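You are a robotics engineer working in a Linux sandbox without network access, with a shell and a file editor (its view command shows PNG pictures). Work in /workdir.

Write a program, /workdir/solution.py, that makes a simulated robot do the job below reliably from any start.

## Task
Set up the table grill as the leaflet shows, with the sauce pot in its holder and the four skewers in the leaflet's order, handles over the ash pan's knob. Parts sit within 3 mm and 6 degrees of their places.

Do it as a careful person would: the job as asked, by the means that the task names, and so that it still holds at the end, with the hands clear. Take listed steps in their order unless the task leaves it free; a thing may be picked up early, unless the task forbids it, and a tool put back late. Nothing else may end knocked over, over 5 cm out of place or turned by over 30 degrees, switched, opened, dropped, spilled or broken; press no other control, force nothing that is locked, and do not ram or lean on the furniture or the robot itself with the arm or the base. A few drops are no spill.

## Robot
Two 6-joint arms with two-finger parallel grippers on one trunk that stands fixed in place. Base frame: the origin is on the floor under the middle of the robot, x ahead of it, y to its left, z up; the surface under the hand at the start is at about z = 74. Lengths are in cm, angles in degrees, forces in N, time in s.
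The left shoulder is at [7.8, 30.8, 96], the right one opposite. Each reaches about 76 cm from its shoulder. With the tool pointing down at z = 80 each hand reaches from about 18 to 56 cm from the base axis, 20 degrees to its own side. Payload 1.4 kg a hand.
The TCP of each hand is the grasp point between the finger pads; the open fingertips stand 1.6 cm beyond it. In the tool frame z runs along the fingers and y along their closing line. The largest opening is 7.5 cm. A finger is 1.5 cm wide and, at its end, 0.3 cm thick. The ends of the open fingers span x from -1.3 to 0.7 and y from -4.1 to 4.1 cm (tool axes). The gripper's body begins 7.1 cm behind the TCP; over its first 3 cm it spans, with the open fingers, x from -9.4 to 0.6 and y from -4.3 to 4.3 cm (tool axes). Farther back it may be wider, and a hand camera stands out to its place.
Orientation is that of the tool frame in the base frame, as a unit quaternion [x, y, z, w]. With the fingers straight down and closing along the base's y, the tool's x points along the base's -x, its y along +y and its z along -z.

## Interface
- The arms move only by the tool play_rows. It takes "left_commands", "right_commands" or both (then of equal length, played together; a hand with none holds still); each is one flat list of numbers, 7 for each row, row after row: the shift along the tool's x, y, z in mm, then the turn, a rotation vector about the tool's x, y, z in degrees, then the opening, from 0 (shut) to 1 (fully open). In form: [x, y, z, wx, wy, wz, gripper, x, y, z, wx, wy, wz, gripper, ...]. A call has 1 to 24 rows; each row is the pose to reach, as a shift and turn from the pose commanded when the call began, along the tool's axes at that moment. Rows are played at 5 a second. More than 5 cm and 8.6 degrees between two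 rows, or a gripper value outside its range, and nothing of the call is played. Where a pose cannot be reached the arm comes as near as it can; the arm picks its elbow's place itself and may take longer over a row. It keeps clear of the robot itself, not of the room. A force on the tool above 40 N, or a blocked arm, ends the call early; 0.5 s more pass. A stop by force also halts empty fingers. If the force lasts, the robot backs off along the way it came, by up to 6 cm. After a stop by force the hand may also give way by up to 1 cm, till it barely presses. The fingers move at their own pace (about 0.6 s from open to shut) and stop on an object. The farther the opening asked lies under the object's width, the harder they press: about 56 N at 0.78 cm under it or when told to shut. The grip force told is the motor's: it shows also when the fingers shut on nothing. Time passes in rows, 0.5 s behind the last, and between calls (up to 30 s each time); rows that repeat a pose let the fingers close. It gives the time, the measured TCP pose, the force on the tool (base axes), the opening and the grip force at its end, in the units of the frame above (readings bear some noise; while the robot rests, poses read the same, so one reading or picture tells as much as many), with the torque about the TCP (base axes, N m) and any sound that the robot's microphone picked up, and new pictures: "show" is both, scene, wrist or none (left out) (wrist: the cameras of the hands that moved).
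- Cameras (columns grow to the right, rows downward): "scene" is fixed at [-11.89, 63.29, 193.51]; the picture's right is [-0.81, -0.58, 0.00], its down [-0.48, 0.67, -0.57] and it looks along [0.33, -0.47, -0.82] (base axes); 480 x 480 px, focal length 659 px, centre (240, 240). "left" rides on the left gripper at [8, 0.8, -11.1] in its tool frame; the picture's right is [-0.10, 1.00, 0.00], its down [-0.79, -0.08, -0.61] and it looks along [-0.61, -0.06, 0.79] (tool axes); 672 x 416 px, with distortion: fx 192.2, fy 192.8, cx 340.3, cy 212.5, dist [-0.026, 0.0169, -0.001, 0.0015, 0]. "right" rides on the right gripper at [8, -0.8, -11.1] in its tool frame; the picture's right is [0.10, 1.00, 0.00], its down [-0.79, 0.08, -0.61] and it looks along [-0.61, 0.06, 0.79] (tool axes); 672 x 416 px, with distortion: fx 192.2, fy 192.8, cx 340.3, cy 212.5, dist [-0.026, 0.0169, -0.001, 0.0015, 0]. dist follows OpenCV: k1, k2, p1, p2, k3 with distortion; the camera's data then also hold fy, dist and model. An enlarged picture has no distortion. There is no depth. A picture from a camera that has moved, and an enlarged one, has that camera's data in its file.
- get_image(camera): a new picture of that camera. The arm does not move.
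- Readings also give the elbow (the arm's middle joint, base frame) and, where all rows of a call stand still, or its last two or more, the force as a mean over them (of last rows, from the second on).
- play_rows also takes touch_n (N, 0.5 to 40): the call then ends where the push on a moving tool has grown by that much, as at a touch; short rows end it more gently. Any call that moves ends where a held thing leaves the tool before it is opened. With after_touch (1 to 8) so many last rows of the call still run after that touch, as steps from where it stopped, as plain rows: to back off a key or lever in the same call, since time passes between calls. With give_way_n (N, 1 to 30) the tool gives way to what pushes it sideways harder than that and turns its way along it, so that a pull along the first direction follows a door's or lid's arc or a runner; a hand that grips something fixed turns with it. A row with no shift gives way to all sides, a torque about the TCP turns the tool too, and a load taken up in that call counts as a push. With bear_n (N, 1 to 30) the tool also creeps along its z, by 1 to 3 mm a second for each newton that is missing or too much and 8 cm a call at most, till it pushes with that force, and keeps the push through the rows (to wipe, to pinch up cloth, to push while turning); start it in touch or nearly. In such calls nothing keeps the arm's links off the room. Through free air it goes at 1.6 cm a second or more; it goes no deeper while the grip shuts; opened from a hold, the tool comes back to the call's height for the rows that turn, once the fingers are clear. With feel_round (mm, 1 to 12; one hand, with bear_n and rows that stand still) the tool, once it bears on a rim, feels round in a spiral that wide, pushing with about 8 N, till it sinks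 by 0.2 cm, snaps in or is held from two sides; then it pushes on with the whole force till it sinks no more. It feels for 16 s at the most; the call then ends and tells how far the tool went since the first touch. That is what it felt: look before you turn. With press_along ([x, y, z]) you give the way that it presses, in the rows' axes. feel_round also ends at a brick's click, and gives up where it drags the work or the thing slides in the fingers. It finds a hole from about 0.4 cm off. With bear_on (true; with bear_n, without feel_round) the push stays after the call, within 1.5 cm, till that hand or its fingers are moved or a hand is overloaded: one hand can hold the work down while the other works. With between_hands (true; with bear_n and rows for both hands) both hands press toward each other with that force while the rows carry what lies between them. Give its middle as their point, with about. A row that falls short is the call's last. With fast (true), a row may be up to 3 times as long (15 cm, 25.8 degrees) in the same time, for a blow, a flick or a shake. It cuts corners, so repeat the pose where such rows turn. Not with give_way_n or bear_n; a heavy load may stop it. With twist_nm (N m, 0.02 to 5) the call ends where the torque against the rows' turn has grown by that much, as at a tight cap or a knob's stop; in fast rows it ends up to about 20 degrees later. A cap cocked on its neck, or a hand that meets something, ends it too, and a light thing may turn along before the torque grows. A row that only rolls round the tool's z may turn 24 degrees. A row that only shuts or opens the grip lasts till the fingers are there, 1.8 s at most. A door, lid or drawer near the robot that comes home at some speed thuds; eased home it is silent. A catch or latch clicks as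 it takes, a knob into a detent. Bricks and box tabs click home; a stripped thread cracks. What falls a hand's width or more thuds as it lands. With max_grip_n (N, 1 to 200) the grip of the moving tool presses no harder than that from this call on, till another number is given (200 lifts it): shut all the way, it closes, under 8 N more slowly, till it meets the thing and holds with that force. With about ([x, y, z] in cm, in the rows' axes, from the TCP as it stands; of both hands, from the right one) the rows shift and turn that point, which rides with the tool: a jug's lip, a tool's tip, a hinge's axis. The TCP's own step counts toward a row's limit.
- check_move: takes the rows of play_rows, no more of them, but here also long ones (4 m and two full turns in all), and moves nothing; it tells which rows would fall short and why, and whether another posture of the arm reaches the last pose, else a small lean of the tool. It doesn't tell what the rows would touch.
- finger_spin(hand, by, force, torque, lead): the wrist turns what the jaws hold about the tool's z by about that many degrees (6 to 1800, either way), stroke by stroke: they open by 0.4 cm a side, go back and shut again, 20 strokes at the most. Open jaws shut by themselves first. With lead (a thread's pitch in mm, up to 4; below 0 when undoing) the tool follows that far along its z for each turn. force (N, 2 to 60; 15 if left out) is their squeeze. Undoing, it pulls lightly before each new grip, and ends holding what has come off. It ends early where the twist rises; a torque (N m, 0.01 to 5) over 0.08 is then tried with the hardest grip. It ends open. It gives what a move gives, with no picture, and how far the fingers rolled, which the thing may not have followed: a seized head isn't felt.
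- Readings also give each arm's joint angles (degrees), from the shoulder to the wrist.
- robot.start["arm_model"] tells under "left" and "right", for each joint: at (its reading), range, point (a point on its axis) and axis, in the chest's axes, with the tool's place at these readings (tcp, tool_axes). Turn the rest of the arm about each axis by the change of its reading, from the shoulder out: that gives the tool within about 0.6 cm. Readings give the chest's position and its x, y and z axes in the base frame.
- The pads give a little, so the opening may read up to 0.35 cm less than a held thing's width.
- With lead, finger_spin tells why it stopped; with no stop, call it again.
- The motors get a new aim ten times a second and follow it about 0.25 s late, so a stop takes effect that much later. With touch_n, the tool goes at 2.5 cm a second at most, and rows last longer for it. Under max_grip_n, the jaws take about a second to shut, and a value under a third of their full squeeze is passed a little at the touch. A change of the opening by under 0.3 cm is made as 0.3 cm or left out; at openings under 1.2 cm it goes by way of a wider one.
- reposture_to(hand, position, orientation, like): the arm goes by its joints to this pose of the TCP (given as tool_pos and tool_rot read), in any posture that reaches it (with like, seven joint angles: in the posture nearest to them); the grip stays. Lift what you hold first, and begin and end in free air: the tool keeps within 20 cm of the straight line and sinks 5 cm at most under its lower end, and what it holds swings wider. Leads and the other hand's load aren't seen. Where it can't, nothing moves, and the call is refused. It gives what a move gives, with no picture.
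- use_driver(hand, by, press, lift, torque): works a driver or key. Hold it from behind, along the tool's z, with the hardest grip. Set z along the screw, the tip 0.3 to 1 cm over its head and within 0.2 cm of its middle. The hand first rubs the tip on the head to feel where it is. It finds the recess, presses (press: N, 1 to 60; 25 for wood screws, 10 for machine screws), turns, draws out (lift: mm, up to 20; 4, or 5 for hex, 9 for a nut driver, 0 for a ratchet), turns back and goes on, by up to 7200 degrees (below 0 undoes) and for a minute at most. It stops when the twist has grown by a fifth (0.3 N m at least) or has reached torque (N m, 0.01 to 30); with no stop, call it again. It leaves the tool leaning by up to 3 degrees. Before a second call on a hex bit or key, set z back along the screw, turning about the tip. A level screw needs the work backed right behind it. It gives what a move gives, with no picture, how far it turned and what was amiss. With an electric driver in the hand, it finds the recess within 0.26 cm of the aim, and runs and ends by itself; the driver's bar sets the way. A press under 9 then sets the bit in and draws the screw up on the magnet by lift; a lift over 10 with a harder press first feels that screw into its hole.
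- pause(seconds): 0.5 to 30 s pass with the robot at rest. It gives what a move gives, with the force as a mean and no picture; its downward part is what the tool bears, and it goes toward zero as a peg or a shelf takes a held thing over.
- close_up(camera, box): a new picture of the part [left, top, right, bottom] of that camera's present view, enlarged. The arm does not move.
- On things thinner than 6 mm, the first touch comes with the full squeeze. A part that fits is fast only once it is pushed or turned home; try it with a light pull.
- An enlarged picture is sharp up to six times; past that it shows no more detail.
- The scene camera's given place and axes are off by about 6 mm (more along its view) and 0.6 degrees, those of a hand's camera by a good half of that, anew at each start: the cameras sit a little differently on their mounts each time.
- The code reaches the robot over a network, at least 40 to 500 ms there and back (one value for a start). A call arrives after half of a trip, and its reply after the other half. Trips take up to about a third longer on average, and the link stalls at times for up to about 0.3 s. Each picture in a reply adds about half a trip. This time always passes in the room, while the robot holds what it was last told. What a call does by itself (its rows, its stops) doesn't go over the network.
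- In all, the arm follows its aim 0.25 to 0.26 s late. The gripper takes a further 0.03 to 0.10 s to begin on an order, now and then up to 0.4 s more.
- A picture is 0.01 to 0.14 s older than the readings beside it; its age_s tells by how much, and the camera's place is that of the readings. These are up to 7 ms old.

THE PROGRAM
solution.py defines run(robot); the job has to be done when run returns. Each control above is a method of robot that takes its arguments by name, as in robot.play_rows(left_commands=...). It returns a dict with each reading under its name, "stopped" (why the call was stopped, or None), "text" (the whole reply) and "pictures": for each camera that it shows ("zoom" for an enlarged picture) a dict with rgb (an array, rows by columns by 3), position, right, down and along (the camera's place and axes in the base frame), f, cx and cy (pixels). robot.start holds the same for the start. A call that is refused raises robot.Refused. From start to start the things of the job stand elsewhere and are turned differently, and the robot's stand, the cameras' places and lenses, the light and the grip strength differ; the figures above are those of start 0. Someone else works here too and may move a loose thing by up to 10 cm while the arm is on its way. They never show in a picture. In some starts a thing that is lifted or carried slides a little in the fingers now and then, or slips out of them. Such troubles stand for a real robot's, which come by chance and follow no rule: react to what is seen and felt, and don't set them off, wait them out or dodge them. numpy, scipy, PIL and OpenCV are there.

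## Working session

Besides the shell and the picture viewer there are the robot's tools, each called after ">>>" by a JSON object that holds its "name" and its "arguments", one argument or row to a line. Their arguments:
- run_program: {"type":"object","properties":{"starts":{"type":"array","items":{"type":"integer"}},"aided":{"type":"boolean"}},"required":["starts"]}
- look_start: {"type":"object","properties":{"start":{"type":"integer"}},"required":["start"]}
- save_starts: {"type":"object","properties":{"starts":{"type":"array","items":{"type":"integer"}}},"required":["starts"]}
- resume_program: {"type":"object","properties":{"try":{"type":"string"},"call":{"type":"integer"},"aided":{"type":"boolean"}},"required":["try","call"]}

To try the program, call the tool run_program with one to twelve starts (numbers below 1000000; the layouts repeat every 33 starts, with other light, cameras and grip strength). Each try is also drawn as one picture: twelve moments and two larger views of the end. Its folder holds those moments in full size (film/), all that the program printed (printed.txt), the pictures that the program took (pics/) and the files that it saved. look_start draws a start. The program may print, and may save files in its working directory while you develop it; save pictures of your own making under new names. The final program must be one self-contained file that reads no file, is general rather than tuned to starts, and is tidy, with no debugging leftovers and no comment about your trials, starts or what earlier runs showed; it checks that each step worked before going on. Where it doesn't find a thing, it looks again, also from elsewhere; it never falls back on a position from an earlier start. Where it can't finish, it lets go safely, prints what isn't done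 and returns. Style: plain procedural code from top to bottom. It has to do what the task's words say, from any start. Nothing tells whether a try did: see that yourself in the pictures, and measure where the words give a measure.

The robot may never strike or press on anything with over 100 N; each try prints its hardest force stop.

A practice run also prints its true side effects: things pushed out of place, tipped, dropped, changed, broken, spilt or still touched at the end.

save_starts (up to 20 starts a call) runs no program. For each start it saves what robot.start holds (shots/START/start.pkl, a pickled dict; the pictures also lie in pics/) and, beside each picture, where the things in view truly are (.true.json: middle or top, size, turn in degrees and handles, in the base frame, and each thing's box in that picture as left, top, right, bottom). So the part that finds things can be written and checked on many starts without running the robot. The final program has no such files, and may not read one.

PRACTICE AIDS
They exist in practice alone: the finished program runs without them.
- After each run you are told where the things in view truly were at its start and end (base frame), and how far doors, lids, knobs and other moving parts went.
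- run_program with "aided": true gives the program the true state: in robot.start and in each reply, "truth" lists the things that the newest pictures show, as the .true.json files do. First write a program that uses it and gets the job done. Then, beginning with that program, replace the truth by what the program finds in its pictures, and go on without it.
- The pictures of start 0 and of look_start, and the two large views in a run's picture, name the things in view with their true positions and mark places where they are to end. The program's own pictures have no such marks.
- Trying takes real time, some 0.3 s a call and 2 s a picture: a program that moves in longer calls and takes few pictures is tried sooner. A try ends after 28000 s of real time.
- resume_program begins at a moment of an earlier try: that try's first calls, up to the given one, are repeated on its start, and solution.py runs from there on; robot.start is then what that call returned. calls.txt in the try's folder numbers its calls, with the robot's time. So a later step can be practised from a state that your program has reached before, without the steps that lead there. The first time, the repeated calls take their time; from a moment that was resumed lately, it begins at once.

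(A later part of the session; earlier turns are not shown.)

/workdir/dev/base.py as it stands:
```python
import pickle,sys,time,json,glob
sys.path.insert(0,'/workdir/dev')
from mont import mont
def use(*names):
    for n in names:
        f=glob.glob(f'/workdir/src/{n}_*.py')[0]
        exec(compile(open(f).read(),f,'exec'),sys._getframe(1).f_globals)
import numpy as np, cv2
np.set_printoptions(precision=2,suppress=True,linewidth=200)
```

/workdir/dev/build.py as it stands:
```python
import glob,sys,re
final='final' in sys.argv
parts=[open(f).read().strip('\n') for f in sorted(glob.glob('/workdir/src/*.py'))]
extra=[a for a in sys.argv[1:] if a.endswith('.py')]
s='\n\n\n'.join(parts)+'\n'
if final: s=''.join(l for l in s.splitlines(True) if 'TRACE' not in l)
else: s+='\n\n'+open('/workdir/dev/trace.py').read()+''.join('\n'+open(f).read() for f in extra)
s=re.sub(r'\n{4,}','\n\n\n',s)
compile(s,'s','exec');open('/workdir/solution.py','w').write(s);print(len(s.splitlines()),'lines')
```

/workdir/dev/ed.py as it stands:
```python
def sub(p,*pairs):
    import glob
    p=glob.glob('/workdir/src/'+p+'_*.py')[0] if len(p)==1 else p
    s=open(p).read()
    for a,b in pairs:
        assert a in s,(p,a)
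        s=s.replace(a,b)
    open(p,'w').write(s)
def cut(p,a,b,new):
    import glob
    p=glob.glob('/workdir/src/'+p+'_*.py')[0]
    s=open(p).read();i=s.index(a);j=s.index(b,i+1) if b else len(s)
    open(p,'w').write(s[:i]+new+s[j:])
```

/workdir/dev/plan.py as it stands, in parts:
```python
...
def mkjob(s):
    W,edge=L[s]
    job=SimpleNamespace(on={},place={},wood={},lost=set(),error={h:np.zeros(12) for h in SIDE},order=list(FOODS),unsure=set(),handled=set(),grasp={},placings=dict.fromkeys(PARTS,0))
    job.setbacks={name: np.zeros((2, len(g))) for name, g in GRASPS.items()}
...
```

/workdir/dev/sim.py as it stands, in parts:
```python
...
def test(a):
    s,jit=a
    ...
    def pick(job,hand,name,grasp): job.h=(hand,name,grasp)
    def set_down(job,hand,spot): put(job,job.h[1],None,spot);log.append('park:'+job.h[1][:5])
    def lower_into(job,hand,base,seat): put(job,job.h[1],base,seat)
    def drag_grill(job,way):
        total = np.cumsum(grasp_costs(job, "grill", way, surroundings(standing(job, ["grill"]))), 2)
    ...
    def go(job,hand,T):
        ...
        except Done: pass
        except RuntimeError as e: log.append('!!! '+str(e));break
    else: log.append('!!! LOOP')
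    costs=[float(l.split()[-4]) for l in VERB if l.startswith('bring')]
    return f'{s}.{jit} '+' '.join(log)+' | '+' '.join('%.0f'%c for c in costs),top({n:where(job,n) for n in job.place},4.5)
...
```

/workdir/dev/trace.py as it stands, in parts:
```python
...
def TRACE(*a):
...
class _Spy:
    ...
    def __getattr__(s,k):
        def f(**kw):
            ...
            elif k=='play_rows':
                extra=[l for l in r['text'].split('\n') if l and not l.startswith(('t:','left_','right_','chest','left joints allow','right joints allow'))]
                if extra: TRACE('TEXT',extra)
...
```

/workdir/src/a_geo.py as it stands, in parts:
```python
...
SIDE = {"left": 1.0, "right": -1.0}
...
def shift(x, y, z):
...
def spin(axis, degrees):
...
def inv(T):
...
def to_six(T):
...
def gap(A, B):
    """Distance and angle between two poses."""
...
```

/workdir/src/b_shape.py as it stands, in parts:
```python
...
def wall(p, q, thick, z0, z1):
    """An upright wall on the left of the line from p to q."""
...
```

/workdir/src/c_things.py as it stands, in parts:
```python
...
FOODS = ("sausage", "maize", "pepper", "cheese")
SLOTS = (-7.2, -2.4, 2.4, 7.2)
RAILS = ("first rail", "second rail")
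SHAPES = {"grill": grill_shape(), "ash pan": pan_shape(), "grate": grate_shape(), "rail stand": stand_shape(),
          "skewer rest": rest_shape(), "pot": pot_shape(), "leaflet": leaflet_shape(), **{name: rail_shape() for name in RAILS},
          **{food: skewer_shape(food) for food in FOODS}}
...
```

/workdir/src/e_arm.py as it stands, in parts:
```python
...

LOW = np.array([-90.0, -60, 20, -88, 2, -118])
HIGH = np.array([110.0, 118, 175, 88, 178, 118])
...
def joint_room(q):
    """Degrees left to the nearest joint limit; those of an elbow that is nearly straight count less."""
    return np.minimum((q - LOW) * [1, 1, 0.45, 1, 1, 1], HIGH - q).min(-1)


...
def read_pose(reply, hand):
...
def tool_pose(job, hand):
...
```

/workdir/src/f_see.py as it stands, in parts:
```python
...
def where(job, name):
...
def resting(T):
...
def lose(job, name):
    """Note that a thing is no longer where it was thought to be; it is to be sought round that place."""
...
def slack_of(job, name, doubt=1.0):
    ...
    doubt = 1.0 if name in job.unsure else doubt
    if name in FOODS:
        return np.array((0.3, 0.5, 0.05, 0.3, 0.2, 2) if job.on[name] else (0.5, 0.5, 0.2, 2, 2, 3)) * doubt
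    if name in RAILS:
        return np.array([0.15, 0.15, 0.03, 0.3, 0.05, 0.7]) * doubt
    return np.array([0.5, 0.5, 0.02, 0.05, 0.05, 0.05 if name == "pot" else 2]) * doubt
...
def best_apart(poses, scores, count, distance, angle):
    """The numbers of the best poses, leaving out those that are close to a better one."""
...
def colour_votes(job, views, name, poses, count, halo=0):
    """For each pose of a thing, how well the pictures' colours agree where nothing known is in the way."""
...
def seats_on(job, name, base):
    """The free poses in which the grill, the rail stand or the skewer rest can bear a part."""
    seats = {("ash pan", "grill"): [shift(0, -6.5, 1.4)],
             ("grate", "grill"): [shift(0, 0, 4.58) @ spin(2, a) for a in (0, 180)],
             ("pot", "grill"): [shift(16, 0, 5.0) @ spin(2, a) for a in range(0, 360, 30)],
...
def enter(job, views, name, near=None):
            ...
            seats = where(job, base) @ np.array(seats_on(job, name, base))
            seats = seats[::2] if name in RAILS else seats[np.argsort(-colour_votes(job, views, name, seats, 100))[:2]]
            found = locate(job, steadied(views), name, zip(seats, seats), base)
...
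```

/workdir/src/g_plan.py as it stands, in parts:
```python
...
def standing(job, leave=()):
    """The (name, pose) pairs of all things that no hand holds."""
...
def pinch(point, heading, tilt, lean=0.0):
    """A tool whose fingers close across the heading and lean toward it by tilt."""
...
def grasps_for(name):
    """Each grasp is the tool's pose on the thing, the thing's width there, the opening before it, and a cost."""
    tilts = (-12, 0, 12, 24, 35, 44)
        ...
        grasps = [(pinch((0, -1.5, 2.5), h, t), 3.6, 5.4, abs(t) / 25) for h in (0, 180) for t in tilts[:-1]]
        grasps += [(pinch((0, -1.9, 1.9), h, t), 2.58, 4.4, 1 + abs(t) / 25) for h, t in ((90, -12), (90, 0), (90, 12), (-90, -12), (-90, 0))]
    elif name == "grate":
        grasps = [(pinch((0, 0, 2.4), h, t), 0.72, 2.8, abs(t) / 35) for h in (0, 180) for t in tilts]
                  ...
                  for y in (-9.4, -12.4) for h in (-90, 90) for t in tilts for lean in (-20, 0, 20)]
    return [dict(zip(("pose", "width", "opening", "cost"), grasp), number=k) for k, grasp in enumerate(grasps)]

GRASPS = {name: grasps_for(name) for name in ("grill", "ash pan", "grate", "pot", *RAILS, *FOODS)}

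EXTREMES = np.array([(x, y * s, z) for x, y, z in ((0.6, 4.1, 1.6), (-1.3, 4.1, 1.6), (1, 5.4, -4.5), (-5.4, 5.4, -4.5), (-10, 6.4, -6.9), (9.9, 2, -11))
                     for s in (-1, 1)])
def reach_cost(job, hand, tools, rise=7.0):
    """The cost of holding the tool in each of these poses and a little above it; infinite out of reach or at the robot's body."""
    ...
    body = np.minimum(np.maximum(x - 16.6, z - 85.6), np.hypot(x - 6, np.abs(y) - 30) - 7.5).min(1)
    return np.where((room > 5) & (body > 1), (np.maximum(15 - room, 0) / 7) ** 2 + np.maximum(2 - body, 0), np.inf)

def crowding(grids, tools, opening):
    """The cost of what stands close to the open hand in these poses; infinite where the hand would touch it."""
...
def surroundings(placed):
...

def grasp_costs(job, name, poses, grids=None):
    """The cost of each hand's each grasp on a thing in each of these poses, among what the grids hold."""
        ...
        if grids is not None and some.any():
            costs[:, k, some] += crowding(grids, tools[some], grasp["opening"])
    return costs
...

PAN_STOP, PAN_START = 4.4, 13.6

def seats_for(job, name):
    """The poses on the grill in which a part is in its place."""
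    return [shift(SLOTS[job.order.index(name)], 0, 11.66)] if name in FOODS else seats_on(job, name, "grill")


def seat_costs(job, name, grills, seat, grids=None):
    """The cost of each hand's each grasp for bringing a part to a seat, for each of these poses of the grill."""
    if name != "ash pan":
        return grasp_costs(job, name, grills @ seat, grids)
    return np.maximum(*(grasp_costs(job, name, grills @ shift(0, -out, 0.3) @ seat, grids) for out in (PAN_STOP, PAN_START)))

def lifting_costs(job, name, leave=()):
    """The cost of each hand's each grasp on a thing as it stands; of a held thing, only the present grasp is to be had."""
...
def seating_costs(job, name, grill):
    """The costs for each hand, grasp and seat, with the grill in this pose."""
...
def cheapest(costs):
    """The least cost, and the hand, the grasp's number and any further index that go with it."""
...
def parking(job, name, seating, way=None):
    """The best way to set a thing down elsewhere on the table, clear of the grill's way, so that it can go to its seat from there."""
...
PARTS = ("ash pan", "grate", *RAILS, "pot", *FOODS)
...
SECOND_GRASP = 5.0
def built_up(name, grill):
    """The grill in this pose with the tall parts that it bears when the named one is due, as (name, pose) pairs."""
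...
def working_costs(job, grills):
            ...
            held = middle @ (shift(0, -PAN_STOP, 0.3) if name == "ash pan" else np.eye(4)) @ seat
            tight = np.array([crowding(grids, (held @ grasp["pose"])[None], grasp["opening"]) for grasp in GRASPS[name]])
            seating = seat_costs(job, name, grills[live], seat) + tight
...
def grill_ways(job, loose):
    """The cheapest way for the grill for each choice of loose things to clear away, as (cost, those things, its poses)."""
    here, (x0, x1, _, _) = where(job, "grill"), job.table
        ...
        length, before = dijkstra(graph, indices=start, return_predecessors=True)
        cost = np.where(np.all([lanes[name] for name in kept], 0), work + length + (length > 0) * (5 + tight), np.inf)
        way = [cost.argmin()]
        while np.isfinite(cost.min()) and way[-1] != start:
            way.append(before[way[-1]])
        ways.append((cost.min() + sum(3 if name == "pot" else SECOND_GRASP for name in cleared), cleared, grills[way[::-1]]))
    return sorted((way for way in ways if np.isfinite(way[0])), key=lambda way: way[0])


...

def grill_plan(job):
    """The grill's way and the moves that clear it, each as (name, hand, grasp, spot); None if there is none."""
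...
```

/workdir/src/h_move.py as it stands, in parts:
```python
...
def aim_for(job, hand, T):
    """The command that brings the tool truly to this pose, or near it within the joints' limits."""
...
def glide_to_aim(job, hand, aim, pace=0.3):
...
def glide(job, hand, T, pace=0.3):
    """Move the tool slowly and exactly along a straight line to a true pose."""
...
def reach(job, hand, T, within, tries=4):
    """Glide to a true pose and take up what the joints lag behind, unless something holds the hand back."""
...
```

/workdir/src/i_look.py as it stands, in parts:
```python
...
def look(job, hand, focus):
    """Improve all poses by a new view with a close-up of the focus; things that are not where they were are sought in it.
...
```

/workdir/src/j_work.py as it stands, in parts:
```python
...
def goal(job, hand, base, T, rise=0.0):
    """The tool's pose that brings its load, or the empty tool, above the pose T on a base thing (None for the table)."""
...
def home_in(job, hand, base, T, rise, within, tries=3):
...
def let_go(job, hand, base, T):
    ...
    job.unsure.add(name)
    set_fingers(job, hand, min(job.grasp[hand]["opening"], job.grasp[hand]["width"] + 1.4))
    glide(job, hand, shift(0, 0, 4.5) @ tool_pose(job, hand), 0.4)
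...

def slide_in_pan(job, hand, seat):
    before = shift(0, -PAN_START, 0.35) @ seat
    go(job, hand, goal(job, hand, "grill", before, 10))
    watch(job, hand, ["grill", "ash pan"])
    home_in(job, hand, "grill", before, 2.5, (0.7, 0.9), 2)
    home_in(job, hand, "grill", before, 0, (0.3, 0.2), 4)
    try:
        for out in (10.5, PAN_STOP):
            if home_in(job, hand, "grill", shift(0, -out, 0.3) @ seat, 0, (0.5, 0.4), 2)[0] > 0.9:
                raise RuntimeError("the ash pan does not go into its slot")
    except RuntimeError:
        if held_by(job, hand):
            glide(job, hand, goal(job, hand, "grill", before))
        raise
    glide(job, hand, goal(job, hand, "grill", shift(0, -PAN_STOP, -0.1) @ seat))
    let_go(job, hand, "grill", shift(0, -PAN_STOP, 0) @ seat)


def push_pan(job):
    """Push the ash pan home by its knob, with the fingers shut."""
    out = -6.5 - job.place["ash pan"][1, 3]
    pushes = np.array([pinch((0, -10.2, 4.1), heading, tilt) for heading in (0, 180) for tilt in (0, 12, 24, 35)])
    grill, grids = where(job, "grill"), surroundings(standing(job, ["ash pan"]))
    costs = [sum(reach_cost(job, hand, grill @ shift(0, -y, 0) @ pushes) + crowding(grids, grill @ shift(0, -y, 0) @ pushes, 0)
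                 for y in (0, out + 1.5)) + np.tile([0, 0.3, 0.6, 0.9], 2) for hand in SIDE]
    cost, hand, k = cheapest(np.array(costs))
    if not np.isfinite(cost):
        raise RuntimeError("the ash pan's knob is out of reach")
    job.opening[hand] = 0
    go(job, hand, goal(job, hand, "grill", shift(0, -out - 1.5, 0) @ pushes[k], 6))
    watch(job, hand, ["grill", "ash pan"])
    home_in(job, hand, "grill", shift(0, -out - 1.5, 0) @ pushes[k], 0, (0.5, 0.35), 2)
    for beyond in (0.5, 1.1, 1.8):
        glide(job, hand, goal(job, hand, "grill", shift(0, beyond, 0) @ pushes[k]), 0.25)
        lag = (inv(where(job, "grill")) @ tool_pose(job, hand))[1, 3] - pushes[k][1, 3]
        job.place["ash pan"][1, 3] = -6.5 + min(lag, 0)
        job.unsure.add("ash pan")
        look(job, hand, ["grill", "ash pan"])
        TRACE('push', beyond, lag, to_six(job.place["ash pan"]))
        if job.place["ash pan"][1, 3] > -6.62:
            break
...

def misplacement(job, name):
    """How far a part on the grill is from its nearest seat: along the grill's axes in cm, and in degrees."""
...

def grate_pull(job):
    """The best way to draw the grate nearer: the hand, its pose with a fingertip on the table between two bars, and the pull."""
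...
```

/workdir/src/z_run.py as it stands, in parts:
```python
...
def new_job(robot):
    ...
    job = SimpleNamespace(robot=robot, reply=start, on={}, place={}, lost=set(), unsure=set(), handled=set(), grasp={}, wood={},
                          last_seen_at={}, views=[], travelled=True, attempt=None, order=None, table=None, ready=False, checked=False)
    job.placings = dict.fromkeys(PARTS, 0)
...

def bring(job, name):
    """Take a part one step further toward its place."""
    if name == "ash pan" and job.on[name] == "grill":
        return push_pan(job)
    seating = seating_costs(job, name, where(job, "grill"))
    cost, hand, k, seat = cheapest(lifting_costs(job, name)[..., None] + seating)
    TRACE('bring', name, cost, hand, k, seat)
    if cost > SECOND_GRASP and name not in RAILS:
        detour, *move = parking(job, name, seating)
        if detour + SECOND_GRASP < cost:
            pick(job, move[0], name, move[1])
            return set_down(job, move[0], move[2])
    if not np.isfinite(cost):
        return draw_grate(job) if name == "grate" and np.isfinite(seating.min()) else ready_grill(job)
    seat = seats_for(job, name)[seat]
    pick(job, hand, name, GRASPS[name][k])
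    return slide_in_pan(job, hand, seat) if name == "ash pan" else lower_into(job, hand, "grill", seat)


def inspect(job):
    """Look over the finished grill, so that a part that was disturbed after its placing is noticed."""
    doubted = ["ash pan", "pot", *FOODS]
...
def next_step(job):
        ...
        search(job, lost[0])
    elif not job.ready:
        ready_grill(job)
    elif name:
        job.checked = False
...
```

```bash
cd /workdir/dev; python3 - <<'E'
from ed import *
sub('e',("LOW = np.array([-90.0, -60, 20,","LOW = np.array([-90.0, -60, 27,"),("[1, 1, 0.45, 1, 1, 1]","[1, 1, 0.55, 1, 1, 1]"))
sub('g',("(9.9, 2, -11))","(10.3, 2, -11), (10.3, 2, -13.5))"),
("np.where((room > 5) & (body > 1), (np.maximum(15 - room, 0) / 7) ** 2 + np.maximum(2 - body, 0), np.inf)","np.where((room > 5) & (body > 1.3), (np.maximum(15 - room, 0) / 7) ** 2 + np.maximum(3 - body, 0), np.inf)"),
("""        grasps += [(pinch((0, -1.9, 1.9), h, t), 2.58, 4.4, 1 + abs(t) / 25) for h, t in ((90, -12), (90, 0), (90, 12), (-90, -12), (-90, 0))]
""","""        grasps += [(pinch((0, -1.9, 1.9), -90, t), 2.58, 4.4, 4 + t / 25) for t in (0, 12, 24)]
"""),
("PAN_STOP, PAN_START = 4.4, 13.6","PAN_STOP, PAN_START = 3.7, 13.4"),
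('''    """Each grasp is the tool's pose on the thing, the thing's width there, the opening before it, and a cost."""''','''    """Each grasp is the tool's pose on the thing, the thing's width there, the openings before and after it, and a cost."""'''),
("""    return [dict(zip(("pose", "width", "opening", "cost"), grasp), number=k) for k, grasp in enumerate(grasps)]""",
"""    return [{"number": k, "pose": T, "width": width, "opening": opening, "release": width + 1.2, "cost": cost}
            for k, (T, width, opening, cost) in enumerate(grasps)]"""),
("def grasp_costs(job, name, poses, grids=None):","def grasp_costs(job, name, poses, grids=None, opening=\"opening\"):"),
("""crowding(grids, tools[some], grasp["opening"])""","""crowding(grids, tools[some], grasp[opening])"""),
("""        return grasp_costs(job, name, grills @ seat, grids)
    return np.maximum(*(grasp_costs(job, name, grills @ shift(0, -out, 0.3) @ seat, grids) for out""","""        return grasp_costs(job, name, grills @ seat, grids, "release")
    return np.maximum(*(grasp_costs(job, name, grills @ shift(0, -out, 0.3) @ seat, grids, "release") for out"""),
("""(held @ grasp["pose"])[None], grasp["opening"])""","""(held @ grasp["pose"])[None], grasp["release"])"""),
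("""    return [shift(SLOTS[job.order.index(name)], 0, 11.66)] if name in FOODS else seats_on(job, name, "grill")
""","""    if name in FOODS:
        return [shift(SLOTS[job.order.index(name)], 0, 11.66)]
    return seats_on(job, name, "grill")[:1 if name == "ash pan" else None]
"""))
sub('f',("""    seats = {("ash pan", "grill"): [shift(0, -6.5, 1.4)],
""","""    tipped = ((0, 0), (1.8, 0), (3.6, 0), (4.6, 14), (6.2, 12.5), (7.8, 10))
    seats = {("ash pan", "grill"): [shift(0, -6.5, 1.4) @ spin(0, tilt) @ shift(0, -out, 0) for out, tilt in tipped],
"""),
("""seats = seats[::2] if name in RAILS else seats[np.argsort(-colour_votes(job, views, name, seats, 100))[:2]]""",
"""seats = seats[::2] if name in RAILS else seats[np.argsort(-colour_votes(job, views, name, seats, 100))[:6 if name == "ash pan" else 2]]"""))
sub('j',("""min(job.grasp[hand]["opening"], job.grasp[hand]["width"] + 1.4)""","""job.grasp[hand]["release"]"""))
cut('j','def slide_in_pan','def misplacement','''def slide_in_pan(job, hand, seat):
    """Feed the ash pan into its slot till it lies there by itself; where its edge catches, try a little higher or lower."""
    before = shift(0, -PAN_START, 0) @ seat
    go(job, hand, goal(job, hand, "grill", before, 10))
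    watch(job, hand, ["grill", "ash pan"])
    home_in(job, hand, "grill", before, 2.5, (0.7, 0.9), 2)
    for rise in (0.4, 0.65, 0.15, 0.5):
        home_in(job, hand, "grill", before, rise, (0.3, 0.2), 4)
        if all(home_in(job, hand, "grill", shift(0, -out, 0) @ seat, rise, (0.5, 0.45), 2)[0] < 0.7 for out in (10.8, PAN_STOP)):
            glide(job, hand, goal(job, hand, "grill", shift(0, -PAN_STOP, 0) @ seat, -0.1))
            return let_go(job, hand, "grill", shift(0, -PAN_STOP, 0) @ seat)
        glide(job, hand, goal(job, hand, "grill", shift(0, -0.8, 0) @ before, 0.4))
        watch(job, hand, ["grill", "ash pan"])
    raise RuntimeError("the ash pan does not go into its slot")


def push_pan(job):
    """Push the ash pan home by its knob, with the fingers shut."""
    out = -6.5 - job.place["ash pan"][1, 3]
    pushes = np.array([pinch((0, -10.3, 2.8), heading, tilt) for heading in (0, 180) for tilt in (0, 12, 24, 35)])
    grill, grids = where(job, "grill"), surroundings(standing(job, ["ash pan"]))
    costs = [sum(reach_cost(job, hand, grill @ shift(0, -y, 0) @ pushes) + crowding(grids, grill @ shift(0, -y, 0) @ pushes, 0)
                 for y in (0, out + 1.5)) + np.tile([0, 0.3, 0.6, 0.9], 2) for hand in SIDE]
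    cost, hand, k = cheapest(np.array(costs))
    if not np.isfinite(cost):
        raise RuntimeError("the ash pan's knob is out of reach")
    job.opening[hand] = 0
    go(job, hand, goal(job, hand, "grill", shift(0, -out - 1.5, 0) @ pushes[k], 6))
    watch(job, hand, ["grill", "ash pan"])
    home_in(job, hand, "grill", shift(0, -out - 1.5, 0) @ pushes[k], 0, (0.5, 0.35), 2)
    for beyond in (0.5, 1.1, 1.8):
        glide(job, hand, goal(job, hand, "grill", shift(0, beyond, 0) @ pushes[k]), 0.25)
        lag = (inv(where(job, "grill")) @ tool_pose(job, hand))[1, 3] - pushes[k][1, 3]
        job.place["ash pan"] = shift(0, -6.5 + min(lag, 0), 1.4)
        job.unsure.add("ash pan")
        seen = look(job, hand, ["grill", "ash pan"])
        TRACE('push', beyond, lag, to_six(job.place["ash pan"]))
        if "ash pan" in seen and job.place["ash pan"][1, 3] > -6.62:
            break
    glide(job, hand, goal(job, hand, "grill", shift(0, -1.5, 0) @ pushes[k]))
    if "ash pan" not in seen:
        lose(job, "ash pan")


''')
cut('j','def drag_grill','def grate_pull','''def level_grill(job, hand):
    """The pinched grill stays flat while the fingers swing on its wall. Enter that, and return their swing in degrees."""
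    true, known, first = (np.degrees(np.arctan2(up[0], -up[2])) for up in
                          (tool_pose(job, hand)[2], job.place["grill"][:, 2], job.grasp[hand]["pose"][2]))
    job.place["grill"] = spin(1, known - true) @ job.place["grill"]
    return first - true


def drag_grill(job, way):
    """Pull the grill by a wall along as much of its way as one grasp allows. The command leads by what the soft arm lags."""
    total = np.cumsum(grasp_costs(job, "grill", way, surroundings(standing(job, ["grill"]))) + job.setbacks["grill"][..., None], 2)
    steps = np.isfinite(total).sum(2)
    mean = np.take_along_axis(total, np.maximum(steps - 1, 0)[..., None], 2)[..., 0] / np.maximum(steps, 1)
    _, hand, k = cheapest(np.where(steps > 1, mean + 0.5 * (len(way) - steps) + 2 * (steps < len(way)), np.inf))
    count = steps[list(SIDE).index(hand), k]
    if count < 2:
        raise RuntimeError("the grill is out of reach")
    close_on(job, hand, "grill", GRASPS["grill"][k])
    for n, T in enumerate([*way[1:count], *[way[count - 1]] * 4]):
        swing, reading = level_grill(job, hand), read_pose(job.reply, hand)
        if n >= count - 1 and np.all(np.array(gap(T, resting(where(job, "grill")))) < (0.8, 3)):
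            break
        target = T @ inv(resting(where(job, "grill"))) @ tool_pose(job, hand) @ spin(1, 0.7 * swing)
        step = aim_for(job, hand, target) @ inv(reading)
        if gap(job.aim[hand], reading)[0] > 7:
            break
        glide_to_aim(job, hand, step @ job.aim[hand], 0.5)
        level_grill(job, hand)
        if n % 3 == 2:
            look(job, hand, ["grill"])
        TRACE('drag', n, to_six(inv(T) @ where(job, "grill")), 'lag', to_six(inv(job.aim[hand]) @ read_pose(job.reply, hand)), swing, job.reply[hand + "_force"])
    glide_to_aim(job, hand, read_pose(job.reply, hand), 0.5)
    level_grill(job, hand)
    look(job, hand, ["grill"])
    let_go(job, hand, None, resting(where(job, "grill")))
    if np.all(np.array(gap(way[0], where(job, "grill"))) < (0.7, 3)):
        raise RuntimeError("the grill does not move")


def ready_grill(job):
    """Bring the grill toward where its slot is free and all its places are within reach. Returns whether that was needed."""
    plan = grill_plan(job)
    if plan is None:
        raise RuntimeError("there is no room to work at the grill")
    way, moves = plan
    TRACE('plan', len(way), to_six(way[-1]), [m[:2] for m in moves])
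    for name, hand, grasp, spot in moves:
        pick(job, hand, name, grasp)
        set_down(job, hand, spot)
    if len(way) > 1:
        drag_grill(job, way)
    return len(way) > 1 or len(moves) > 0


''')
sub('z',(", ready=False",""),
("""    seating = seating_costs(job, name, where(job, "grill"))
""","""    if name == "ash pan" and job.on[name] is None and ready_grill(job):
        return None
    seating = seating_costs(job, name, where(job, "grill"))
"""),
("""    if not np.isfinite(cost):
        return draw_grate(job) if name == "grate" and np.isfinite(seating.min()) else ready_grill(job)
""","""    if not np.isfinite(cost) and name == "grate" and np.isfinite(seating.min()) and job.on[name] is None:
        return draw_grate(job)
    if not np.isfinite(cost):
        if job.on[name] in SIDE or not ready_grill(job):
            raise RuntimeError(f"the {name} cannot be brought to its place")
        return None
"""),
("""    elif not job.ready:
        ready_grill(job)
""",""))
sub('trace.py',("if l and not l.startswith(('t:',","if l and not l.startswith(('stops so far','t:',"))
sub('sim.py',("except RuntimeError as e: log.append('!!! '+str(e));break","except RuntimeError as e: log.append('!!! '+str(e));break"))
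E
time OMP_NUM_THREADS=1 python3 sim.py 2>&1 | tail -40 | sed -E 's/left \[[^]]*\]//'
```

```text
0.0 park:pot park:ash p drag7 | 0 2 0 1 0 0 0 0 0
1.0 park:ash p drag5 | 0 1 1 1 1 0 0 0 0
2.0 park:ash p drag7 pull 0.69  [-7.52  2.74  0.  ] | 2 inf 1 1 1 0 0 0 0 0
3.0 park:pot drag6 | 0 0 0 1 0 0 1 1 1
4.0 park:pot drag14 park:ash p | inf 2 2 2 3 1 0 0 0 0
5.0 park:pot drag3 | 2 1 1 1 0 0 0 0 0
6.0 park:ash p drag5 park:ash p | 2 2 0 1 1 0 0 0 0
7.0 park:pot park:ash p drag13 drag5 | 0 2 1 1 0 0 0 0 0
8.0 park:ash p drag15 | 7 1 1 1 1 0 0 0 0
9.0 park:ash p drag5 | 2 3 1 1 0 0 0 0 0
10.0 park:pot drag5 pull -0.19  [-7.52  2.74  0.  ] | 2 inf 1 1 2 0 0 0 0 0
11.0 park:pot drag8 park:ash p pull 1.88  [-11.82  -2.08   0.  ] park:grate | 0 inf inf 1 2 3 1 0 0 0 0
12.0 park:pot park:maize drag16 park:maize | 2 1 1 1 1 0 1 0 0
13.0 park:ash p drag9 | 2 2 1 1 0 0 0 0 0
14.0 park:pot drag13 drag5 pull 3.51  [-10.   0.   0.] park:grate | 2 inf inf 1 1 2 0 0 0 0 0
15.0 park:pot park:maize drag3 | 1 0 0 1 0 1 0 0 0
16.0 park:pot park:grate | 2 1 1 1 0 0 0 0 0
17.0 park:ash p drag13 park:ash p park:ash p park:ash p park:ash p park:ash p park:ash p park:ash p park:ash p park:ash p park:ash p park:ash p park:ash p park:ash p park:ash p park:ash p park:ash p park:ash p park:ash p park:ash p park:ash p park:ash p park:ash p park:ash p park:ash p !!! LOOP | 
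18.0 park:pot park:ash p drag9 park:ash p | 3 1 1 1 0 0 0 0 0
19.0 park:ash p drag7 | 0 1 0 0 1 1 1 1 1
20.0 park:ash p drag7 | 1 3 1 1 0 0 0 0 0
21.0 park:ash p drag5 park:ash p park:ash p park:ash p pull 1.38  [-7.66  6.43  0.  ] | inf 2 inf 1 1 1 1 0 0 0 0
22.0 park:pot drag15 pull -0.05  [-5.64  2.05  0.  ] | 0 inf 1 3 3 1 0 0 0 0
23.0 park:ash p park:maize drag13 | 2 1 1 1 0 0 0 0 0
24.0 park:ash p drag7 | 7 1 0 0 1 0 0 0 0
25.0 park:pot drag3 | 0 2 1 1 0 0 0 0 0
26.0 park:ash p drag5 pull 2.60  [-9.85  1.74  0.  ] | 2 inf 1 1 3 0 0 0 0 0
27.0 park:ash p drag14 | 2 1 1 1 0 0 0 0 0
28.0 park:pot park:ash p drag8 | 4 2 1 1 1 0 4 0 0
29.0 park:pot park:ash p drag7 park:ash p park:ash p park:ash p park:ash p park:ash p park:ash p park:ash p park:ash p park:ash p park:ash p park:ash p park:ash p park:ash p park:ash p park:ash p park:ash p park:ash p park:ash p park:ash p park:ash p park:ash p park:ash p park:ash p park:ash p !!! LOOP | 
30.0 park:pot drag3 | 2 1 1 1 0 0 0 0 0
31.0 park:ash p drag7 park:ash p park:ash p park:ash p park:ash p park:ash p park:ash p park:ash p park:ash p park:ash p park:ash p park:ash p park:ash p park:ash p park:ash p park:ash p park:ash p park:ash p park:ash p park:ash p park:ash p park:ash p park:ash p park:ash p park:ash p !!! LOOP | 
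32.0 park:pot drag3 pull 0.06  [-7.66  6.43  0.  ] | 2 inf 1 1 1 0 0 0 0 0
real	2m35.246s
user	4m57.795s
sys	0m4.366s
```

```bash
cd /workdir/dev; python3 - <<'E'
from ed import *
sub('g',("(length > 0) * (5 + tight)","(length > 0) * (5 + 4 * job.chores + tight)"),
("sum(3 if name == \"pot\" else SECOND_GRASP for name in cleared)","sum((3 if name == \"pot\" else 6) + 6 * job.chores for name in cleared)"))
sub('j',("""    way, moves = plan
""","""    way, moves = plan
    job.chores += len(way) > 1 or len(moves) > 0
"""))
sub('z',("table=None, checked=False","table=None, chores=0, checked=False"))
sub('plan.py',("handled=set(),","handled=set(),chores=0,"))
E
time OMP_NUM_THREADS=1 python3 sim.py 2>&1 | tail -40 | sed -E 's/left \[[^]]*\]//' | cut -c1-120
```

```text
0.0 park:pot drag3 park:ash p | inf 2 2 1 2 0 0 0 0 0
1.0 park:ash p drag5 | 0 1 1 1 1 0 0 0 0
2.0 drag9 pull 0.42  [-7.88  1.39  0.  ] | 2 inf 1 1 3 0 0 0 0 0
3.0 park:pot drag6 | 0 0 0 1 0 0 1 1 1
4.0 park:pot drag14 park:ash p | inf 2 2 2 3 1 0 0 0 0
5.0 park:pot drag3 | 2 1 1 1 0 0 0 0 0
6.0 park:ash p drag5 | 6 2 0 1 1 0 0 0 0
7.0 park:pot drag13 drag5 | 2 2 1 2 0 0 0 0 0
8.0 park:ash p drag15 | 7 1 1 1 1 0 0 0 0
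9.0 park:ash p drag5 | 2 3 1 1 0 0 0 0 0
10.0 park:pot drag5 pull -0.19  [-7.52  2.74  0.  ] | 2 inf 1 1 2 0 0 0 0 0
11.0 park:pot drag8 park:ash p pull 1.88  [-11.82  -2.08   0.  ] park:grate | inf 0 inf inf 1 2 3 1 0 0 0 0
12.0 park:pot park:maize drag16 park:maize | 2 1 1 1 1 0 inf 0 0 0
13.0 park:ash p drag9 | 2 2 1 1 0 0 0 0 0
14.0 park:pot drag13 drag5 pull 3.51  [-10.   0.   0.] park:grate | 2 inf inf 1 1 2 0 0 0 0 0
15.0 park:pot park:maize drag3 | 1 0 0 1 0 1 0 0 0
16.0 park:pot park:grate | 2 inf 1 1 1 0 0 0 0 0
17.0 park:ash p drag13 park:ash p | 9 0 1 0 1 0 0 1 0 0
18.0 park:pot drag9 park:ash p | inf 2 1 1 1 0 0 0 0 0
19.0 park:ash p drag7 | 0 1 0 0 1 1 1 1 1
20.0 park:ash p drag7 | 1 3 1 1 0 0 0 0 0
21.0 park:ash p drag5 !!! the ash pan cannot be brought to its place | inf
22.0 park:pot drag15 pull -0.05  [-5.64  2.05  0.  ] | 0 inf 1 3 3 1 0 0 0 0
23.0 drag11 | 2 1 1 3 0 0 2 2 1
24.0 park:ash p drag7 | 7 1 0 0 1 0 0 0 0
25.0 park:pot drag3 | 0 2 1 1 0 0 0 0 0
26.0 park:ash p drag5 pull 2.60  [-9.85  1.74  0.  ] | 2 inf 1 1 3 0 0 0 0 0
27.0 park:ash p drag14 | 2 1 1 1 0 0 0 0 0
28.0 park:pot park:ash p drag8 | 4 2 1 1 1 0 4 0 0
29.0 park:pot park:ash p drag7 park:ash p | inf 2 1 1 1 0 0 0 0 0
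30.0 park:pot drag3 | 2 1 1 1 0 0 0 0 0
31.0 park:ash p drag7 park:ash p pull 0.75  [-4.6   3.86  0.  ] | inf 0 inf 1 0 1 0 0 0 0 0
32.0 park:pot drag3 pull 0.06  [-7.66  6.43  0.  ] | 2 inf 1 1 1 0 0 0 0 0
real	1m26.834s
user	2m46.556s
sys	0m2.441s
```

```bash
cd /workdir/dev; python3 - <<'E'
from ed import *
sub('g',("""        way = [cost.argmin()]
        while np.isfinite(cost.min()) and way[-1] != start:
            way.append(before[way[-1]])
        ways.append((cost.min() + sum((3 if name == "pot" else 6) + 6 * job.chores for name in cleared), cleared, grills[way[::-1]]))
    return sorted((way for way in ways if np.isfinite(way[0])), key=lambda way: way[0])
""","""        cost += sum((3 if name == "pot" else 6) + 6 * job.chores for name in cleared)
        for end in set(best_apart(grills, -cost, 6, 5, 25)) & set(np.flatnonzero(np.isfinite(cost))):
            way = [end]
            while way[-1] != start:
                way.append(before[way[-1]])
            ways.append((cost[end], cleared, grills[way[::-1]]))
    return sorted(ways, key=lambda way: way[0])
"""),
('''"""The cheapest way for the grill for each choice''','''"""Some cheap ways for the grill for each choice'''))
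cut('g','def grill_plan',None,'''def route(job, name):
    """The cheapest way for a part to its seat, as its cost, the hand, the grasp, and the seat or else a spot to grasp it anew."""
    seating = seating_costs(job, name, where(job, "grill"))
    cost, hand, k, seat = cheapest(lifting_costs(job, name)[..., None] + seating)
    if cost > SECOND_GRASP and name not in RAILS:
        detour, other, grasp, spot = parking(job, name, seating)
        if detour + SECOND_GRASP < cost:
            return detour + SECOND_GRASP, other, grasp, None, spot
    return cost, hand, GRASPS[name][k], seats_for(job, name)[seat], None


def grill_plan(job):
    """The grill's way and the moves that clear it, each as (name, hand, grasp, spot); None if there is none."""
    loose = [name for name in PARTS if job.on[name] is None and name not in job.lost and np.isfinite(lifting_costs(job, name).min())]
    least, best, known = np.inf, None, job.place
    for total, cleared, way in grill_ways(job, loose)[:30]:
        job.place, moves = dict(known), []
        for name in sorted(cleared, key=lambda name: SHAPES[name]["radius"]):
            if total < least:
                grids = surroundings(built_up(name, way[-1]))
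                seating = np.concatenate([seat_costs(job, name, way[-1:], seat, grids) for seat in seats_for(job, name)], 2)
                cost, hand, grasp, job.place[name] = parking(job, name, np.minimum(seating, 3 * SECOND_GRASP), way)
                moves.append((name, hand, grasp, job.place[name]))
                total += cost / 2
        job.place["grill"] = way[-1]
        if total < least and job.on["ash pan"] != "grill":
            total += min(route(job, "ash pan")[0], 60) / 2
        if total < least:
            least, best = total, (way, moves)
    job.place = known
    return best
''')
cut('z','def bring','def inspect','''def bring(job, name):
    """Take a part one step further toward its place."""
    if name == "ash pan" and job.on[name] == "grill":
        return push_pan(job)
    if name == "ash pan" and job.on[name] is None and ready_grill(job):
        return None
    cost, hand, grasp, seat, spot = route(job, name)
    TRACE('bring', name, cost, hand, grasp["number"], spot is None)
    if np.isfinite(cost):
        pick(job, hand, name, grasp)
        if seat is None:
            return set_down(job, hand, spot)
        return slide_in_pan(job, hand, seat) if name == "ash pan" else lower_into(job, hand, "grill", seat)
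    if name == "grate" and job.on[name] is None and not np.isfinite(lifting_costs(job, name, ["grill"]).min()):
        return draw_grate(job)
    if job.on[name] in SIDE or not ready_grill(job):
        raise RuntimeError(f"the {name} cannot be brought to its place")
    return None


''')
sub('sim.py',("float(l.split()[-4])","float(l.split()[-4])"))
E
time OMP_NUM_THREADS=1 python3 sim.py 2>&1 | tail -40 | sed -E 's/left \[[^]]*\]//' | cut -c1-120
```

```text
0.0 park:pot drag8 | 0 2 0 3 0 0 0 1 0
1.0 park:ash p drag5 | 0 1 1 1 1 0 0 0 0
2.0 drag9 pull 0.42  [-7.88  1.39  0.  ] | 2 inf 1 1 3 0 0 0 0 0
3.0 park:pot drag6 | 0 0 0 1 0 0 1 1 1
4.0 park:pot park:ash p drag15 | 2 2 2 3 0 0 0 0 0
5.0 park:pot drag3 | 2 1 1 1 0 0 0 0 0
6.0 park:ash p drag7 | 0 3 1 1 0 0 0 0 0
7.0 park:pot drag13 drag5 | 2 2 1 2 0 0 0 0 0
8.0 park:pot park:ash p drag13 | 0 1 1 1 0 0 0 0 0
9.0 park:ash p drag5 | 2 3 1 1 0 0 0 0 0
10.0 park:pot drag5 pull -0.19  [-7.52  2.74  0.  ] | 2 inf 1 1 2 0 0 0 0 0
11.0 park:pot park:ash p drag8 pull 2.86  [-10.   0.   0.] park:grate | 2 inf 12 4 1 3 1 0 0 0 0
12.0 park:pot park:maize park:grate drag14 | 0 1 1 1 0 0 0 0 0
13.0 park:ash p drag9 | 2 2 1 1 0 0 0 0 0
14.0 park:pot drag13 drag5 pull 3.51  [-10.   0.   0.] park:grate | 2 inf 8 1 1 2 0 0 0 0 0
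15.0 park:pot park:maize drag3 | 1 0 0 1 0 1 0 0 0
16.0 park:pot park:grate | 2 8 1 1 1 0 0 0 0 0
17.0 park:ash p drag11 | 0 1 1 1 0 0 2 0 0
18.0 park:ash p drag5 park:grate | 0 6 0 1 3 0 0 0 0 0
19.0 park:ash p drag7 | 0 1 0 0 1 1 1 1 1
20.0 park:ash p drag7 | 1 3 1 1 0 0 0 0 0
21.0 drag7 park:ash p pull 0.60  [-10.39   6.     0.  ] | 8 2 inf 1 1 1 2 0 0 0 0
22.0 park:pot drag15 pull -0.05  [-5.64  2.05  0.  ] | 0 inf 1 3 3 1 0 0 0 0
23.0 park:ash p drag13 | 2 1 1 1 0 0 2 0 0
24.0 park:ash p drag7 | 7 1 0 0 1 0 0 0 0
25.0 park:pot drag3 | 0 2 1 1 0 0 0 0 0
26.0 park:ash p drag5 pull 2.60  [-9.85  1.74  0.  ] | 2 inf 1 1 3 0 0 0 0 0
27.0 park:ash p drag14 | 2 1 1 1 0 0 0 0 0
28.0 park:pot park:ash p drag8 | 4 2 1 1 1 0 4 0 0
29.0 park:pot park:maize drag5 | 2 1 1 3 0 0 0 0 0
30.0 park:ash p drag7 | 1 1 1 1 3 0 0 0 0
31.0 park:pot park:ash p drag5 pull 0.04  [-6.  0.  0.] | 2 inf 1 1 1 0 0 0 0 0
32.0 park:pot drag3 pull 0.06  [-7.66  6.43  0.  ] | 2 inf 1 1 1 0 0 0 0 0
real	3m10.351s
user	6m4.283s
sys	0m6.336s
```

```bash
cd /workdir; python3 dev/build.py; ls runs | tail -3
```

```text
2072 lines
021_start2
021_start20
021_start28
```

>>> {"name": "run_program", "arguments": {
  "starts": [0,2,14,24],
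  "aided": true
}}

```text
start 0: the program ran to its end; ended at 357 s after 142 calls; force stops 0; side effects: none; picture: runs/022_start0/film.png
truly, at the start (base frame, cm): table grill middle [45.3, -13.5, 78.6], turned -89.0 degrees; ash pan middle [34.4, 17.0, 75.4], turned -164.0 degrees; fire grate middle [65.2, 10.8, 75.6], turned 103.0 degrees; notched rail middle [35.1, 35.5, 77.4], turned 3.0 degrees; notched rail middle [35.3, 31.1, 77.4], turned 3.0 degrees; sausage skewer middle [42.1, -46.2, 77.3], turned -79.0 degrees; maize skewer middle [40.3, -36.7, 77.3], turned -79.0 degrees; pepper skewer middle [43.0, -50.9, 77.3], turned -79.0 degrees; cheese skewer middle [41.2, -41.4, 77.3], turned -79.0 degrees; sauce pot middle [28.0, -3.9, 76.2], turned 14.0 degrees; rail stand middle [35.2, 33.3, 75.0], turned -87.0 degrees; skewer rest middle [45.0, -43.2, 76.3], turned -79.0 degrees
truly, at the end (base frame, cm): table grill middle [33.6, -3.9, 78.6], turned -149.0 degrees; ash pan middle [33.1, 2.7, 76.8], turned -149.0 degrees; fire grate middle [65.2, 10.8, 75.6], turned 103.0 degrees; notched rail middle [35.1, 35.5, 77.4], turned 3.0 degrees; notched rail middle [35.3, 31.1, 77.4], turned 3.0 degrees; sausage skewer middle [42.1, -46.2, 77.3], turned -79.0 degrees; maize skewer middle [40.3, -36.7, 77.3], turned -79.0 degrees; pepper skewer middle [43.0, -50.9, 77.3], turned -79.0 degrees; cheese skewer middle [41.2, -41.4, 77.3], turned -79.0 degrees; sauce pot middle [26.7, -29.4, 76.2], turned 33.0 degrees; rail stand middle [35.2, 33.3, 75.0], turned -87.0 degrees; skewer rest middle [45.0, -43.2, 76.3], turned -79.0 degrees
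Setback: the ash pan's knob is out of reach
Setback: the ash pan's knob is out of reach
Setback: the ash pan's knob is out of reach
Setback: the ash pan's knob is out of reach
Setback: the ash pan's knob is out of reach
Not in place: ash pan, grate, first rail, second rail, pot, sausage, maize, pepper, cheese

start 2: the program ran to its end; ended at 316 s after 113 calls; force stops 0; side effects: none; picture: runs/022_start2/film.png
truly, at the start (base frame, cm): table grill middle [53.3, -22.7, 78.6], turned 4.0 degrees; ash pan middle [44.7, 9.1, 75.4], turned -75.0 degrees; fire grate middle [70.0, 7.5, 75.6], turned -160.0 degrees; notched rail middle [48.7, 28.9, 77.4], turned -8.0 degrees; notched rail middle [48.0, 24.5, 77.4], turned -8.0 degrees; sausage skewer middle [46.5, -60.6, 77.3], turned -98.0 degrees; maize skewer middle [47.8, -51.1, 77.3], turned -98.0 degrees; pepper skewer middle [45.8, -65.3, 77.3], turned -98.0 degrees; cheese skewer middle [47.1, -55.8, 77.3], turned -98.0 degrees; sauce pot middle [52.3, -38.8, 76.2], turned -128.0 degrees; rail stand middle [48.3, 26.7, 75.0], turned -98.0 degrees; skewer rest middle [50.2, -58.7, 76.3], turned -98.0 degrees
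truly, at the end (base frame, cm): table grill middle [47.1, -17.9, 78.6], turned -77.0 degrees; ash pan middle [40.9, -16.2, 76.8], turned -78.0 degrees; fire grate middle [70.0, 7.5, 75.6], turned -160.0 degrees; notched rail middle [48.7, 28.9, 77.4], turned -8.0 degrees; notched rail middle [48.0, 24.5, 77.4], turned -8.0 degrees; sausage skewer middle [46.5, -60.6, 77.3], turned -98.0 degrees; maize skewer middle [47.8, -51.1, 77.3], turned -98.0 degrees; pepper skewer middle [45.8, -65.3, 77.3], turned -98.0 degrees; cheese skewer middle [47.1, -55.8, 77.3], turned -98.0 degrees; sauce pot middle [52.3, -38.8, 76.2], turned -128.0 degrees; skewer rest middle [50.2, -58.7, 76.3], turned -98.0 degrees; rail stand middle [48.3, 26.7, 75.0], turned -98.0 degrees
Setback: the ash pan's knob is out of reach
Setback: the ash pan's knob is out of reach
Setback: the ash pan's knob is out of reach
Setback: the ash pan's knob is out of reach
Setback: the ash pan's knob is out of reach
Not in place: ash pan, grate, first rail, second rail, pot, sausage, maize, pepper, cheese

start 14: the program ran to its end; ended at 542 s after 221 calls; force stops 0; side effects: none; picture: runs/022_start14/film.png
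truly, at the start (base frame, cm): table grill middle [57.9, -12.0, 78.6], turned 89.0 degrees; ash pan middle [51.3, 19.7, 75.4], turned -74.0 degrees; fire grate middle [76.7, 15.3, 75.6], turned 87.0 degrees; notched rail middle [53.5, 38.1, 77.4], turned -4.0 degrees; notched rail middle [53.2, 33.7, 77.4], turned -4.0 degrees; sausage skewer middle [43.3, -45.6, 77.3], turned -80.0 degrees; maize skewer middle [41.6, -36.1, 77.3], turned -80.0 degrees; pepper skewer middle [44.1, -50.3, 77.3], turned -80.0 degrees; cheese skewer middle [42.4, -40.8, 77.3], turned -80.0 degrees; sauce pot middle [45.4, -17.7, 76.2], turned -29.0 degrees; skewer rest middle [46.2, -42.6, 76.3], turned -80.0 degrees; rail stand middle [53.4, 35.9, 75.0], turned -94.0 degrees
truly, at the end (base frame, cm): table grill middle [48.9, -10.5, 78.6], turned -77.0 degrees; ash pan middle [42.6, -8.8, 76.8], turned -77.0 degrees; fire grate middle [76.7, 15.3, 75.6], turned 87.0 degrees; notched rail middle [53.5, 38.1, 77.4], turned -4.0 degrees; notched rail middle [53.2, 33.7, 77.4], turned -4.0 degrees; sausage skewer middle [43.3, -45.6, 77.3], turned -80.0 degrees; maize skewer middle [41.6, -36.1, 77.3], turned -80.0 degrees; pepper skewer middle [44.1, -50.3, 77.3], turned -80.0 degrees; cheese skewer middle [42.4, -40.8, 77.3], turned -80.0 degrees; sauce pot middle [39.8, -25.3, 76.2], turned -29.0 degrees; skewer rest middle [46.2, -42.6, 76.3], turned -80.0 degrees; rail stand middle [53.4, 35.9, 75.0], turned -94.0 degrees
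Setback: the fingers do not get round the pot
Setback: the ash pan's knob is out of reach
Setback: the ash pan's knob is out of reach
Setback: the ash pan's knob is out of reach
Setback: the ash pan's knob is out of reach
Not in place: ash pan, grate, first rail, second rail, pot, sausage, maize, pepper, cheese

start 24: the program ran to its end; ended at 565 s after 194 calls; force stops 0; side effects: none; picture: runs/022_start24/film.png
truly, at the start (base frame, cm): table grill middle [48.5, 2.2, 78.6], turned 11.0 degrees; ash pan middle [38.8, 24.9, 75.4], turned 108.0 degrees; fire grate middle [62.9, 26.8, 75.6], turned -146.0 degrees; notched rail middle [50.0, 46.2, 77.4], turned -2.0 degrees; notched rail middle [49.9, 41.8, 77.4], turned -2.0 degrees; sausage skewer middle [48.7, -23.0, 77.3], turned -97.0 degrees; maize skewer middle [49.9, -13.4, 77.3], turned -97.0 degrees; pepper skewer middle [48.1, -27.7, 77.3], turned -97.0 degrees; cheese skewer middle [49.3, -18.2, 77.3], turned -97.0 degrees; sauce pot middle [32.9, -14.1, 76.2], turned -120.0 degrees; skewer rest middle [52.4, -21.0, 76.3], turned -97.0 degrees; rail stand middle [49.9, 44.0, 75.0], turned -92.0 degrees
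truly, at the end (base frame, cm): table grill middle [41.1, 4.7, 78.6], turned -143.0 degrees; ash pan middle [40.1, 11.1, 76.8], turned -143.0 degrees; fire grate middle [62.9, 26.8, 75.6], turned -146.0 degrees; notched rail middle [50.0, 46.2, 77.4], turned -2.0 degrees; notched rail middle [49.9, 41.8, 77.4], turned -2.0 degrees; sausage skewer middle [48.7, -23.0, 77.3], turned -97.0 degrees; maize skewer middle [49.9, -13.4, 77.3], turned -97.0 degrees; pepper skewer middle [48.1, -27.7, 77.3], turned -97.0 degrees; cheese skewer middle [49.3, -18.2, 77.3], turned -97.0 degrees; sauce pot middle [32.9, -14.1, 76.2], turned -120.0 degrees; rail stand middle [49.9, 44.0, 75.0], turned -92.0 degrees
Setback: the ash pan is not seen where it was
Setback: the left arm was stopped: stopped in row 6 (left hand): the held thing left the tool; the commanded pose is now the measured one
Setback: the ash pan's knob is out of reach
Setback: the ash pan's knob is out of reach
Setback: the ash pan's knob is out of reach
Not in place: ash pan, grate, first rail, second rail, pot, sausage, maize, pepper, cheese
```

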